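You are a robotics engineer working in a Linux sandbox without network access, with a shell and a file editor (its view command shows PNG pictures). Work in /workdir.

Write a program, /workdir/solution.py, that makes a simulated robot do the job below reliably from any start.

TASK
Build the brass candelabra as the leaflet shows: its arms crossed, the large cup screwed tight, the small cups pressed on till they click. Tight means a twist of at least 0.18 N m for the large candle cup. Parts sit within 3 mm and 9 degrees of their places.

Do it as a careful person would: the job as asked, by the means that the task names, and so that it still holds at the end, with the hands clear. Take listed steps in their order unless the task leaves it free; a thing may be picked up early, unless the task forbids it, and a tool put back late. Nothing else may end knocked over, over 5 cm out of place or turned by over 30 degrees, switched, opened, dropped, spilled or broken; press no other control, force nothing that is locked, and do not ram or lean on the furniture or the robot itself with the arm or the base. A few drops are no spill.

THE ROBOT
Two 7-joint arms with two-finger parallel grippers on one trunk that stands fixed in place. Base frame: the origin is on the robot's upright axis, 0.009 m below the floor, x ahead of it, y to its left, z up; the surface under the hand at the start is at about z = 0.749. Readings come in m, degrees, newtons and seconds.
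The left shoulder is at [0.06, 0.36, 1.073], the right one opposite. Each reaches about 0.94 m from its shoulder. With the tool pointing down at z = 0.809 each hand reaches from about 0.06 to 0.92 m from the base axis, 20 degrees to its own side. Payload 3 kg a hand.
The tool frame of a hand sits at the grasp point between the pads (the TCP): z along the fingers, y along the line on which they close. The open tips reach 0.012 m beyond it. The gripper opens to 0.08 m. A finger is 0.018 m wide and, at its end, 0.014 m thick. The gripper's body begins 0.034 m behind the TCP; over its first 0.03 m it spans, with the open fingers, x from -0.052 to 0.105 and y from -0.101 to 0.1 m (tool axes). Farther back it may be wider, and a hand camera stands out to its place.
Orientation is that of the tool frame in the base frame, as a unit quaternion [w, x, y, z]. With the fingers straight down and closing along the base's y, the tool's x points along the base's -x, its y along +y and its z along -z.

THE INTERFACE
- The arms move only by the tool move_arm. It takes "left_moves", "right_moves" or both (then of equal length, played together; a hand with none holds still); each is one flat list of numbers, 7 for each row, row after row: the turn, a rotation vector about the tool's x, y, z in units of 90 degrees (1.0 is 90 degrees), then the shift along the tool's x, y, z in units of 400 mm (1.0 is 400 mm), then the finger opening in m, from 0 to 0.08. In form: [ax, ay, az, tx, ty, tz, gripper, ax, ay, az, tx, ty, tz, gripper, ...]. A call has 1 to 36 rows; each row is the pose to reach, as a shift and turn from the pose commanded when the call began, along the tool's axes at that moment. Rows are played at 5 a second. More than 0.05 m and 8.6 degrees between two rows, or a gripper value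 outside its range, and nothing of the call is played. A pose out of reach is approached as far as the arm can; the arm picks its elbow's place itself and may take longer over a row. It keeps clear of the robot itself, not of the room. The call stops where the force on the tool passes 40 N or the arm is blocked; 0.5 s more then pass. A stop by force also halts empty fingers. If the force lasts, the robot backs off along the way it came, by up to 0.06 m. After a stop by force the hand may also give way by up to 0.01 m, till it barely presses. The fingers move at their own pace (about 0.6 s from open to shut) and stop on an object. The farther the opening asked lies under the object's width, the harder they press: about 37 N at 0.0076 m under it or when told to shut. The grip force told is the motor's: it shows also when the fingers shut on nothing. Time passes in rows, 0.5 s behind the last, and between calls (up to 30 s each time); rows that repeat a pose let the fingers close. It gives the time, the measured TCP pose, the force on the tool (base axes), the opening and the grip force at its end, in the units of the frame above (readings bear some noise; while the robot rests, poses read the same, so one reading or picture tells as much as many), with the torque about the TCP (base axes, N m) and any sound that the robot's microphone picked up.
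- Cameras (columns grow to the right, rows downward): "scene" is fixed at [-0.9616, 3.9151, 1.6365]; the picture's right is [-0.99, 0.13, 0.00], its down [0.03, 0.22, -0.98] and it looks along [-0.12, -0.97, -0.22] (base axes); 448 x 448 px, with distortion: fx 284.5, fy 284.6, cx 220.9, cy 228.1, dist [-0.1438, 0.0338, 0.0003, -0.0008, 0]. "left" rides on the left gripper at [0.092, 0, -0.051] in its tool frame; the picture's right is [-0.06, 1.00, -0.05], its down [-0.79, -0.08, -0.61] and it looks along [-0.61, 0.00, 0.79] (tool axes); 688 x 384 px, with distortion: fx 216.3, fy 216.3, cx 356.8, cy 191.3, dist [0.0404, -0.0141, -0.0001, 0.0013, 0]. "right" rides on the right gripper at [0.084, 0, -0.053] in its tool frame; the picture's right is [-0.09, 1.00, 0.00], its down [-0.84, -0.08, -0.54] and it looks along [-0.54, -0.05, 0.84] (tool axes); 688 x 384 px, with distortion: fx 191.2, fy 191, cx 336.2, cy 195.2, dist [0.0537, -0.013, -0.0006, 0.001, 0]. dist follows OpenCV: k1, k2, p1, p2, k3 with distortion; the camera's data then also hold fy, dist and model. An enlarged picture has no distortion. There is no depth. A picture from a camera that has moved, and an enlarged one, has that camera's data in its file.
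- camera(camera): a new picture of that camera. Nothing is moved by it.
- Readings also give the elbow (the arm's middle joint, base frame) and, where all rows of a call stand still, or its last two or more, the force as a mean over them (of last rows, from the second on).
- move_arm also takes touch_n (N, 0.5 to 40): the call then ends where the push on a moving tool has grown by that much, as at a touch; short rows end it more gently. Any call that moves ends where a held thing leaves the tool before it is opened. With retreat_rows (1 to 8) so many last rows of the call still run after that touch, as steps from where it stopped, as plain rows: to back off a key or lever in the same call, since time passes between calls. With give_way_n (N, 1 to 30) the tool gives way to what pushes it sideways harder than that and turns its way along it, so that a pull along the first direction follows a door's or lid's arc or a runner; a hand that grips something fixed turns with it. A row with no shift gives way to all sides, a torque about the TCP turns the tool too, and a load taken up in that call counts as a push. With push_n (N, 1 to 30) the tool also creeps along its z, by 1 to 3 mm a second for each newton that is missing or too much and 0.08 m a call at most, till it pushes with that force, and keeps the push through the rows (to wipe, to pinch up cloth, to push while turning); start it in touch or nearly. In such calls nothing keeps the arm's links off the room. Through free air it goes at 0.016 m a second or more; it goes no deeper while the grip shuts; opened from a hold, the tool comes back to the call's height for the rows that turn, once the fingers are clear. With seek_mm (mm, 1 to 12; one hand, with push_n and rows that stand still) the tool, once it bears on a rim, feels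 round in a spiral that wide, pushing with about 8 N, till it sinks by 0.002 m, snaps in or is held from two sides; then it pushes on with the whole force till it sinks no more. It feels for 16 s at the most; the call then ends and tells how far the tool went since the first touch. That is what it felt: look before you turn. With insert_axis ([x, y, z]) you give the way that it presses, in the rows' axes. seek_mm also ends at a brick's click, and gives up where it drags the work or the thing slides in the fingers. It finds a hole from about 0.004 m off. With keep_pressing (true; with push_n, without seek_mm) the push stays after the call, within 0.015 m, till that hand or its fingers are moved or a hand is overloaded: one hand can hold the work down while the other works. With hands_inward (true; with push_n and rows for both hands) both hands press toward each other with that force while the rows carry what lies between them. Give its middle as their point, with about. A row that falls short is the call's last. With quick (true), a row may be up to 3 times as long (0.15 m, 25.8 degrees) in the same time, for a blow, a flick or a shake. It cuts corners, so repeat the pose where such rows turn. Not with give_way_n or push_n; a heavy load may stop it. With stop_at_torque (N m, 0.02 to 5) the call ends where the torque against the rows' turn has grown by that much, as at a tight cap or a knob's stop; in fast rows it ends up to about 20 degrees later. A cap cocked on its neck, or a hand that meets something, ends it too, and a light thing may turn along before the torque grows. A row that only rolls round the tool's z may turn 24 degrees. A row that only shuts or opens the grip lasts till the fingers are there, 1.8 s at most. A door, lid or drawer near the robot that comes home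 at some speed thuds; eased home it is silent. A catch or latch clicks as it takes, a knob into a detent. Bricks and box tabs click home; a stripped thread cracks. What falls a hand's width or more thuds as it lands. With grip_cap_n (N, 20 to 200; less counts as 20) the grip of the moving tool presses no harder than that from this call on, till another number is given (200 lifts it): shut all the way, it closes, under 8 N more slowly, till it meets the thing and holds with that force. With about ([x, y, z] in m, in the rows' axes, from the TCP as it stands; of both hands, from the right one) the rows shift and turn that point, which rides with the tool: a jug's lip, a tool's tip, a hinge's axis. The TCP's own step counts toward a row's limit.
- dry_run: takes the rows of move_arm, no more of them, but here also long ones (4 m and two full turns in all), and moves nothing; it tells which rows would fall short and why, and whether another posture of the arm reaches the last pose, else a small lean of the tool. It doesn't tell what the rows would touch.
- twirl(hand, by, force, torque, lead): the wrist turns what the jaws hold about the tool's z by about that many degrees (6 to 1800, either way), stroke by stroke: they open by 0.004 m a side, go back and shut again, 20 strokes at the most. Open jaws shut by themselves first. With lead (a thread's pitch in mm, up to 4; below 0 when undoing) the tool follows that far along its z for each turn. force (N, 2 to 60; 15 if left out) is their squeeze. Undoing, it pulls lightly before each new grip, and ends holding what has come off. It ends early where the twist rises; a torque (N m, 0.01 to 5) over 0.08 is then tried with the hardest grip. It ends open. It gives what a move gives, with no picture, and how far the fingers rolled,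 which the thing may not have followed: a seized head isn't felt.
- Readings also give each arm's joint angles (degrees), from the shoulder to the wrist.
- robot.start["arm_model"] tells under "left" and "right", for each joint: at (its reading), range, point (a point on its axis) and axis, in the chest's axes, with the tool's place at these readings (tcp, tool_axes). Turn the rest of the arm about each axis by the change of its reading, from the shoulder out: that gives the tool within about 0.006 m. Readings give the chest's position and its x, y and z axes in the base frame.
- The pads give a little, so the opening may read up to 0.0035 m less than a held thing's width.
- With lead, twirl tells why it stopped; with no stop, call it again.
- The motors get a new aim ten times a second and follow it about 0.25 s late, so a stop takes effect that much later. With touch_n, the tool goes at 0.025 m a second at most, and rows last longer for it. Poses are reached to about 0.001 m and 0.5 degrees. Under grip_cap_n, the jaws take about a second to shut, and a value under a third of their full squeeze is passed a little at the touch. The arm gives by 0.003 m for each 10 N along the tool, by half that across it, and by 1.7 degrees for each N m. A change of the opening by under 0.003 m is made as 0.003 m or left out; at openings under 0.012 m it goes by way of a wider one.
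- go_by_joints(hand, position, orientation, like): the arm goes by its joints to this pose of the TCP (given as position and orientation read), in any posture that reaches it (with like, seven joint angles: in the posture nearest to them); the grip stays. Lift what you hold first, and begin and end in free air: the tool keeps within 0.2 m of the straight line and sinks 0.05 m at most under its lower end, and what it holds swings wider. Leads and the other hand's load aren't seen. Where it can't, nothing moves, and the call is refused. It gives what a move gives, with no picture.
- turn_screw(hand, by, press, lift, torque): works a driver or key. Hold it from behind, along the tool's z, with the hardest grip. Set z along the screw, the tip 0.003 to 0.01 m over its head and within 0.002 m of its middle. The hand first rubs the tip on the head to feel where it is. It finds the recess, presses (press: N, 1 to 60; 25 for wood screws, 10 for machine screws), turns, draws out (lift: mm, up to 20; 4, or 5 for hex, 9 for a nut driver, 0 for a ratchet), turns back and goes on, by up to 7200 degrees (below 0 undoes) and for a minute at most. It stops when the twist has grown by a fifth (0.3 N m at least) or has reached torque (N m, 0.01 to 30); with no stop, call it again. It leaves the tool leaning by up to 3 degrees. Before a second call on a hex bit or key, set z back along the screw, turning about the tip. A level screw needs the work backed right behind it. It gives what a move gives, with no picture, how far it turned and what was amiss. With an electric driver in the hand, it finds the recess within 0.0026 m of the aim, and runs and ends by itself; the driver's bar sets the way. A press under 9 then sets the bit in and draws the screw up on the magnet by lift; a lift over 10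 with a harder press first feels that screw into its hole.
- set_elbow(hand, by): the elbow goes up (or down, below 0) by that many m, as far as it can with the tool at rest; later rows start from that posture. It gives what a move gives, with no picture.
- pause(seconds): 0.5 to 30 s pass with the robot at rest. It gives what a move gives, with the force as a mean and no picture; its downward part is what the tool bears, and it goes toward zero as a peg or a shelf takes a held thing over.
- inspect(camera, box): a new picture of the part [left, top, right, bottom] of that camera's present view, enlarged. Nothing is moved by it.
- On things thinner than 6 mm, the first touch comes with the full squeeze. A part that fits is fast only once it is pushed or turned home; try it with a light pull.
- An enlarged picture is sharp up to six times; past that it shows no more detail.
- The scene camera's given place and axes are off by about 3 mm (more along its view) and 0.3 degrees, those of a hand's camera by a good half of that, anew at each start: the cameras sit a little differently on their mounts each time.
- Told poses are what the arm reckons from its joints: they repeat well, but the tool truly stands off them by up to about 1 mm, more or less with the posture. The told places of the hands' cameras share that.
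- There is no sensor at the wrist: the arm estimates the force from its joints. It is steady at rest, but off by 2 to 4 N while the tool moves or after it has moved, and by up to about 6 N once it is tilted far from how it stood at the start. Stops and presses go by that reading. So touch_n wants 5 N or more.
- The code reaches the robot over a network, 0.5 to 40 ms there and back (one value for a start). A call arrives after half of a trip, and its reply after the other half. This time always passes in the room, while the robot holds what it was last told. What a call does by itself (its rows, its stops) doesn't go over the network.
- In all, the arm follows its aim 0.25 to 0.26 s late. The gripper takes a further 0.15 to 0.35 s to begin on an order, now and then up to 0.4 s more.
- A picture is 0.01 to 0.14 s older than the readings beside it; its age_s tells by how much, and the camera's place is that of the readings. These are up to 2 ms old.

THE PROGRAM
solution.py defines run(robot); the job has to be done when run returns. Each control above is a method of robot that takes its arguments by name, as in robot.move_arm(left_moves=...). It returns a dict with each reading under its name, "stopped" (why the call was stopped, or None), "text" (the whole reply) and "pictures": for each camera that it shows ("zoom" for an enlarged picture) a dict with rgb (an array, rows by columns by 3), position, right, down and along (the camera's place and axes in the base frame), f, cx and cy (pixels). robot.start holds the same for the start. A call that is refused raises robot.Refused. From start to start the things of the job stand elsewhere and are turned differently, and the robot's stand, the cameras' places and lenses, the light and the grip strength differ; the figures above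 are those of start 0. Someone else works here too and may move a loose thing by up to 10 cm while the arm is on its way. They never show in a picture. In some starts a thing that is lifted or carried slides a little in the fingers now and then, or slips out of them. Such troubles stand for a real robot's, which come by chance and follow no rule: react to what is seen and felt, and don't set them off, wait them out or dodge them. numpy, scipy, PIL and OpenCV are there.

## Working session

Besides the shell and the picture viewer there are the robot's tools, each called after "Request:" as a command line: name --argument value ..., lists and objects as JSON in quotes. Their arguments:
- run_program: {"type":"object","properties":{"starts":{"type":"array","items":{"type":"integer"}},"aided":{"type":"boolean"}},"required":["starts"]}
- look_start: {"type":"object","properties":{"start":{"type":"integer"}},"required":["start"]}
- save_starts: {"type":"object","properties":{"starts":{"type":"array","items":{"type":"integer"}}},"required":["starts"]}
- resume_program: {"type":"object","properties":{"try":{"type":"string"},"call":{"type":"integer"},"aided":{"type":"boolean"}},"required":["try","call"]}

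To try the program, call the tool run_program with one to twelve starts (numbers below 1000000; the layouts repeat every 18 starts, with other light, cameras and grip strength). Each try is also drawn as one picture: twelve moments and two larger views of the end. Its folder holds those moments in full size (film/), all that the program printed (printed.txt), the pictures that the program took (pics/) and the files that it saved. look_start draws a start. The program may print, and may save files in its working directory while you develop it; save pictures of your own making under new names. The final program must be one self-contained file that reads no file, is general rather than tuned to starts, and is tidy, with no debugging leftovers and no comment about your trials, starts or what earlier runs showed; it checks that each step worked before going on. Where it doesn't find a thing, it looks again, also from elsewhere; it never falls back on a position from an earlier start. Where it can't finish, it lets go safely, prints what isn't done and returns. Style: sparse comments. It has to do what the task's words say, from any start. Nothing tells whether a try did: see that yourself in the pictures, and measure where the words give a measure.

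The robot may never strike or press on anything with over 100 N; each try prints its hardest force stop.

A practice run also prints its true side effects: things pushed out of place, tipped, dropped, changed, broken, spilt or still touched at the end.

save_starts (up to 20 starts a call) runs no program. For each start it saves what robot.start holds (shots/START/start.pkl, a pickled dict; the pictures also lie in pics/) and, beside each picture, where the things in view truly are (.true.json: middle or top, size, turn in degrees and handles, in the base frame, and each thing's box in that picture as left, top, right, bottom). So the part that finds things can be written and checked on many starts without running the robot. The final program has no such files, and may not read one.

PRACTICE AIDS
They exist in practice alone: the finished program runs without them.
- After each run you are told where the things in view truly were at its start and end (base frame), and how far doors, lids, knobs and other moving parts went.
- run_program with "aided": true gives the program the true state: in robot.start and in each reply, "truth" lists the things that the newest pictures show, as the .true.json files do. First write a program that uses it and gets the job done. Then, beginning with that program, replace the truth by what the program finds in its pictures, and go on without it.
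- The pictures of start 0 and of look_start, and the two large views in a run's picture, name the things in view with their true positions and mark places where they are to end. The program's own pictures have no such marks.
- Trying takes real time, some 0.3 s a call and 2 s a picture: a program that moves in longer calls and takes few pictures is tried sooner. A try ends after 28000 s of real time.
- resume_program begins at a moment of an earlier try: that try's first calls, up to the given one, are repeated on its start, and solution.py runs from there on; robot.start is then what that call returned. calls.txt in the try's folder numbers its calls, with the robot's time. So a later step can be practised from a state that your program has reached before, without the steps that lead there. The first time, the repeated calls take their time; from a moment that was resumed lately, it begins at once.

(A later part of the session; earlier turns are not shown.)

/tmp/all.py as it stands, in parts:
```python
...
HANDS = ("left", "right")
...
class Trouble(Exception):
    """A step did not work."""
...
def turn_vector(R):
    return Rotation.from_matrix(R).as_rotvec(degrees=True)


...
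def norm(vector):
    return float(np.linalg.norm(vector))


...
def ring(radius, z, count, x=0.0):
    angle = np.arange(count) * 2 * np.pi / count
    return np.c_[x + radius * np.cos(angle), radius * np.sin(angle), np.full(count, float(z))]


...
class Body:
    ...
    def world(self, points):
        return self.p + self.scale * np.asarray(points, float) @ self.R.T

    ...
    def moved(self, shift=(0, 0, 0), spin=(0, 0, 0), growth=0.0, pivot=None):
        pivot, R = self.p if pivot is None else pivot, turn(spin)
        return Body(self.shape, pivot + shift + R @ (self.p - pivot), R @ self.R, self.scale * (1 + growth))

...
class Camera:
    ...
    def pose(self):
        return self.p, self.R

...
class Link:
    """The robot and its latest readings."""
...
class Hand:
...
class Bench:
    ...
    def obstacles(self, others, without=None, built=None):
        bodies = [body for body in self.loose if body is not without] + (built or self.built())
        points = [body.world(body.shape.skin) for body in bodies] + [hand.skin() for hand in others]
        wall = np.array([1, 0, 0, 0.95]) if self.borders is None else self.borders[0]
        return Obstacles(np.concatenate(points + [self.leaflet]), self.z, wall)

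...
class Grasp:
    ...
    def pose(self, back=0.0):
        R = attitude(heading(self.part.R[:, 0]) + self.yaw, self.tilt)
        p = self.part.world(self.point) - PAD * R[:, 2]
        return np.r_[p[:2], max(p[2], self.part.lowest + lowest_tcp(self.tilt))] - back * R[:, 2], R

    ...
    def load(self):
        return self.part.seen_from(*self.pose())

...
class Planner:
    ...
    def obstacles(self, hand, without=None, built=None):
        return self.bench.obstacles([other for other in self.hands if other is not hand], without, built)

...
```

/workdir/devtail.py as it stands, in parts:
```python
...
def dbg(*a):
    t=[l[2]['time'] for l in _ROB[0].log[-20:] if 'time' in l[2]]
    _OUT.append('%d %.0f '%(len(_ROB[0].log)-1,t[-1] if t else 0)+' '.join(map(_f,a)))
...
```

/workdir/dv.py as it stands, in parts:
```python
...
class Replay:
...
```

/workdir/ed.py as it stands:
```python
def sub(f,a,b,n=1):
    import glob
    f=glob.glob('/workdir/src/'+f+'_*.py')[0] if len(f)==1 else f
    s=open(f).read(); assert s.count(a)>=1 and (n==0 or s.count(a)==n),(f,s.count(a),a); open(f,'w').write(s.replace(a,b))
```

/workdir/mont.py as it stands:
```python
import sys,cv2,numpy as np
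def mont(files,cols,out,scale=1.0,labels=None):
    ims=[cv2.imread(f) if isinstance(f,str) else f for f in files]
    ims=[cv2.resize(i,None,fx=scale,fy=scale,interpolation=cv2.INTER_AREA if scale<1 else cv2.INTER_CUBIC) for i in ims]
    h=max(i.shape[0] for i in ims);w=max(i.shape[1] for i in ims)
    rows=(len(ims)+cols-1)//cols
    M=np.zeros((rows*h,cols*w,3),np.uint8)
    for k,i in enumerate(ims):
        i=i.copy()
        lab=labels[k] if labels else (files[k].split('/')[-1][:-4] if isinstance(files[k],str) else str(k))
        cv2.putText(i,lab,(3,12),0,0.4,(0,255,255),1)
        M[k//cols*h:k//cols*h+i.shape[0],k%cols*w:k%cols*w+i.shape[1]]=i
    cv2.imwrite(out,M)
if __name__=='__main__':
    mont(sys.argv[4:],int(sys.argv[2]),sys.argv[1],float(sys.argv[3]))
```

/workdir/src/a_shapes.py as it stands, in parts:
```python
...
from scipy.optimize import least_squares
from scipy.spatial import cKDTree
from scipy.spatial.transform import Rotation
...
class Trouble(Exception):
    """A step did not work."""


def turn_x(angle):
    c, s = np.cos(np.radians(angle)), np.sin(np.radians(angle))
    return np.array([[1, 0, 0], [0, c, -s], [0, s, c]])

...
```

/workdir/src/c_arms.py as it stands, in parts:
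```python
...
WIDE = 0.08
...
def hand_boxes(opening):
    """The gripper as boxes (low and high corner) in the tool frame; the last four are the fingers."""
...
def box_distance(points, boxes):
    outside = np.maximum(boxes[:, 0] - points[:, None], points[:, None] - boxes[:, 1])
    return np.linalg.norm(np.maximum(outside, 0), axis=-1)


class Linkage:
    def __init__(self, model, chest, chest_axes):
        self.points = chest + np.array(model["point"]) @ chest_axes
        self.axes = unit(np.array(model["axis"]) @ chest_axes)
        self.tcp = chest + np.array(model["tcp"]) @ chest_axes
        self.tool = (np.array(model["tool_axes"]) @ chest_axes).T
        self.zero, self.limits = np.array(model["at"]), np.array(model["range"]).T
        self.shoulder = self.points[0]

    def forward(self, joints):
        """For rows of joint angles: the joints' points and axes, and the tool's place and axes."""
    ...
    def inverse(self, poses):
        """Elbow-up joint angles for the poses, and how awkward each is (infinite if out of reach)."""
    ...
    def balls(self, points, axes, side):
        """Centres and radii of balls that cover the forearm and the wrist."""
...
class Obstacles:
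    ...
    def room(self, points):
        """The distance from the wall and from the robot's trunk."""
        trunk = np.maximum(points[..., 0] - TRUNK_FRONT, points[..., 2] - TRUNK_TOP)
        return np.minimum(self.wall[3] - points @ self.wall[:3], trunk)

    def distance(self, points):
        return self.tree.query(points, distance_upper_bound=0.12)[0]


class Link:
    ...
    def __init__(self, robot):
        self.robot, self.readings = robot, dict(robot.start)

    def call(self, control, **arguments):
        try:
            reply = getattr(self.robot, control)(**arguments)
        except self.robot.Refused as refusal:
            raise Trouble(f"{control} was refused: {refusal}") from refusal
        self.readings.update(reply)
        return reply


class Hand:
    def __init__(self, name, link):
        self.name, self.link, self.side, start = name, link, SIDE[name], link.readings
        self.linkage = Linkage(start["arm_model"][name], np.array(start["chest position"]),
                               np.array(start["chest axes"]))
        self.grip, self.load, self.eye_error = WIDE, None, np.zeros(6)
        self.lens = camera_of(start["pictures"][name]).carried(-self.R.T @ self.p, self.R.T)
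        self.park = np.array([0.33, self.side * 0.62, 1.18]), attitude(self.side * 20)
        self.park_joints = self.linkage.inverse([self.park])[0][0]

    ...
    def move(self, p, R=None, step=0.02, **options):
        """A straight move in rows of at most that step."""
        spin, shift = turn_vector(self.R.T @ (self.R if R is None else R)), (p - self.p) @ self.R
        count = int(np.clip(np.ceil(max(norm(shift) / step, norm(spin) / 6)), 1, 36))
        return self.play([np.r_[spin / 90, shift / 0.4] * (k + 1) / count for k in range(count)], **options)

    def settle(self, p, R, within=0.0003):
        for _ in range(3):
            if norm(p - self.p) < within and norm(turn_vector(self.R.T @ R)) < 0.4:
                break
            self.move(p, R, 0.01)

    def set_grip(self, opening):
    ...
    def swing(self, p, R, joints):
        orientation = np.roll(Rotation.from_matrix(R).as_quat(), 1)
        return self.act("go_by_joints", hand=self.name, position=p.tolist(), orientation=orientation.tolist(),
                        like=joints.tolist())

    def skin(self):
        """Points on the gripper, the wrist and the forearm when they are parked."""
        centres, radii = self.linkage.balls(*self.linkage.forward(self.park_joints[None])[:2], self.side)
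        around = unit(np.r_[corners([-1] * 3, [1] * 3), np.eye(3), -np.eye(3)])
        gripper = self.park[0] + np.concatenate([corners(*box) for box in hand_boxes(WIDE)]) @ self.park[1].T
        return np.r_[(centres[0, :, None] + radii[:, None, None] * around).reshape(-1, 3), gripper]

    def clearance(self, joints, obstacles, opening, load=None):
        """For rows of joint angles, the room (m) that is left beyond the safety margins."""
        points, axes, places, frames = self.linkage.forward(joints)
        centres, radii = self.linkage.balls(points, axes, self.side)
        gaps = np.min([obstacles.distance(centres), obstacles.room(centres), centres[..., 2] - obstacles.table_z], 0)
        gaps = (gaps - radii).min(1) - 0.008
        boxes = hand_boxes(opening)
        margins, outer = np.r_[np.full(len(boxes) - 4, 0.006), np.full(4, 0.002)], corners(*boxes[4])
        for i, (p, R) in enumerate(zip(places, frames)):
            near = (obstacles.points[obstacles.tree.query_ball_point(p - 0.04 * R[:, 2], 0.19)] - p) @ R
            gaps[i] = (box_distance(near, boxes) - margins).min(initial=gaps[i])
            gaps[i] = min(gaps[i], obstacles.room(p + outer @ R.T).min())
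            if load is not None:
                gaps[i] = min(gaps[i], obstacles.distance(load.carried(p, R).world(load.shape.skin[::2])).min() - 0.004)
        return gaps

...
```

```bash
cd /workdir && python - <<'E'
from ed import sub
sub('a','from scipy.spatial import cKDTree','from scipy.sparse.csgraph import dijkstra\nfrom scipy.spatial import cKDTree')
s=open('src/c_arms.py').read()
i=s.index('    def clearance(')
s=s[:i]+'''    def clearance(self, joints, obstacles, opening, load=None, airborne=False):
        """For rows of joint angles, the room (m) that is left beyond the safety margins."""
        points, axes, places, frames = self.linkage.forward(joints)
        centres, radii = self.linkage.balls(points, axes, self.side)
        gaps = np.min([obstacles.distance(centres), obstacles.room(centres), centres[..., 2] - obstacles.table_z], 0)
        gaps = (gaps - radii).min(1) - 0.008
        boxes = hand_boxes(opening)
        margins = np.r_[np.full(len(boxes) - 4, 0.006), np.full(4, 0.002)]
        cargo = np.zeros((0, 3)) if load is None else load.world(load.shape.skin[::2])
        outer = np.concatenate([cargo, *itertools.starmap(corners, boxes)])
        for i, (p, R) in enumerate(zip(places, frames)):
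            near = (obstacles.points[obstacles.tree.query_ball_point(p - 0.04 * R[:, 2], 0.19)] - p) @ R
            gaps[i] = min((box_distance(near, boxes) - margins).min(initial=gaps[i]),
                          obstacles.room(p + outer @ R.T).min(),
                          obstacles.distance(p + cargo @ R.T).min(initial=1) - 0.004,
                          p[2] + (outer @ R[2]).min() - obstacles.table_z - 0.006 if airborne else 1)
        return gaps

    def route(self, p, R, obstacles):
        """The joint angles at the corners of a short and clear way to the pose."""
        def gaps_at(joints):
            return self.clearance(joints, obstacles, self.opening, self.load, airborne=True)

        @functools.cache
        def comfort(i, j):
            """The least room on a leg, but for what can't be helped near the way's ends."""
            way = np.linspace(nodes[i], nodes[j], int(sweep(nodes[i] - nodes[j]) / 0.015) + 2)
            gaps = gaps_at(way)
            return gaps[gaps < (ends + 0.03 * sweep(way[:, None] - nodes[:2])).min(1) - 0.001].min(initial=1)

        shifts = [np.zeros(3), *ring(0.05, 0, 6), *ring(0.13, 0, 6)]
        levels = obstacles.table_z + np.array([0.12, 0.2, 0.3, 0.38, 0.46])
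        joints, strain = self.linkage.inverse(
            [(p, R)] + [(np.r_[a[:2], z] + shift, A) for a, A in ((self.p, self.R), (p, R))
                        for z in (a[2], *levels[levels > a[2] + 0.02]) for shift in shifts])
        if not np.isfinite(strain[0]):
            raise Trouble(f"the {self.name} arm does not reach there")
        vias = joints[1:][strain[1:] < 2]
        nodes = np.r_[[self.joints], joints[:1], vias[gaps_at(vias) > 0.004]]
        ends = gaps_at(nodes[:2])
        for wanted in (0.02, 0.008, 0.0) if ends[1] > -0.003 else ():
            lengths = sweep(nodes[:, None] - nodes) + 0.15
            for _ in range(250):
                before, way = dijkstra(lengths, indices=1, return_predecessors=True)[1], [0]
                if before[0] < 0:
                    break
                while way[-1] != 1:
                    way.append(before[way[-1]])
                blocked = next((leg for leg in zip(way, way[1:]) if comfort(*leg) < wanted), None)
                if blocked is None:
                    dbg('      route', len(way), wanted, ends, comfort.cache_info().misses) if wanted < 0.02 or comfort.cache_info().misses > 60 else 0  #D
                    return nodes[way]
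                lengths[blocked] = lengths[blocked[::-1]] = np.inf
                lengths[:, [node for node in blocked if node > 1]] += 0.04
        raise Trouble(f"there is no clear way for the {self.name} arm")

    def travel(self, p, R, obstacles):
        """Goes by short legs, as only on these the joints are sure to move evenly."""
        self.aim = p, R
        way = self.route(p, R, obstacles)
        stops = np.concatenate([np.linspace(a, b, int(np.abs(b - a)[:6].max() / 45) + 2)[1:]
                                for a, b in zip(way, way[1:])])
        for place, axes, joints in zip(*self.linkage.forward(stops)[2:], stops):
            if self.swing(place, axes, joints)["stopped"]:
                raise Upset(f"the {self.name} arm was stopped on its way")

'''
open('src/c_arms.py','w').write(s)
sub('c','''class Linkage:''','''def sweep(change):
    """About how far the gripper moves (m) for a change of the joint angles."""
    return np.linalg.norm(np.radians(change) * [0.6, 0.6, 0.5, 0.5, 0.25, 0.25, 0.12], axis=-1)


class Linkage:''')
sub('a','''    """A step did not work."""
''','''    """A step did not work."""


class Upset(Trouble):
    """A step did not work, and the candelabra may have been moved."""
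''')
sub('c','''        self.robot, self.readings = robot, dict(robot.start)
''','''        self.robot, self.readings, self.sounds = robot, dict(robot.start), ""
''')
sub('c','''        self.readings.update(reply)
''','''        self.readings.update(reply)
        self.sounds += str(reply.get("heard", ""))
''')
sub('c','''        self.grip, self.load, self.eye_error = WIDE, None, np.zeros(6)
''','''        self.grip, self.load, self.eye_error = WIDE, None, np.zeros(6)
        self.aim, self.failures = None, []
''')
sub('c','''        for _ in range(3):
            if norm(p - self.p) < within and norm(turn_vector(self.R.T @ R)) < 0.4:
                break
            self.move(p, R, 0.01)
''','''        for gain in (1, 0.7, 0.6, 0.6):
            if norm(p - self.p) < within and norm(turn_vector(self.R.T @ R)) < 0.5:
                break
            self.move(self.p + gain * (p - self.p), R, 0.01)
''')
E
grep -n "Upset\|heard" src/*.py | head
```

```text
src/a_shapes.py:22:class Upset(Trouble):
src/c_arms.py:114:        self.sounds += str(reply.get("heard", ""))
src/c_arms.py:276:                raise Upset(f"the {self.name} arm was stopped on its way")
src/f_work.py:269:            if any(sound in line for line in reply["text"].splitlines() if "heard" in line for sound in ("snap", "click")):
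```

```bash
cd /workdir && python - <<'E'
from dv import *
for d in ('013_start3','013_start6','013_start12'):
    r=Replay('runs/'+d); link=Link(r)
    for h in HANDS:
        H=Hand(h,link); L=[l[2] for l in r.log if h+'_position' in l[2]]
        e=H.linkage.forward(np.array([l[h+'_joint angles'] for l in L]))[2]-[l[h+'_position'] for l in L]
        print(d,h,np.percentile(np.linalg.norm(e,axis=1),[50,90,100])*1e3, e.mean(0)*1e3)
print([l[2]['heard'] for l in Replay('runs/013_start3').log if 'heard' in l[2]])
E
```

```text
013_start3 left [0.5601 1.0111 1.4487] [-0.0662  0.0119 -0.1176]
013_start3 right [0.6636 0.9737 1.69  ] [-0.1316  0.0865  0.0922]
013_start6 left [0.558  0.8928 1.4012] [ 0.1076 -0.1574  0.2191]
013_start6 right [0.6257 1.0001 1.3098] [ 0.0871 -0.1002  0.0858]
013_start12 left [0.5087 0.8148 1.2439] [ 0.0097 -0.1502 -0.0158]
013_start12 right [0.413  0.6781 1.1911] [ 0.0883  0.056  -0.1753]
['snap', 'snap', 'snap', 'snap']
```

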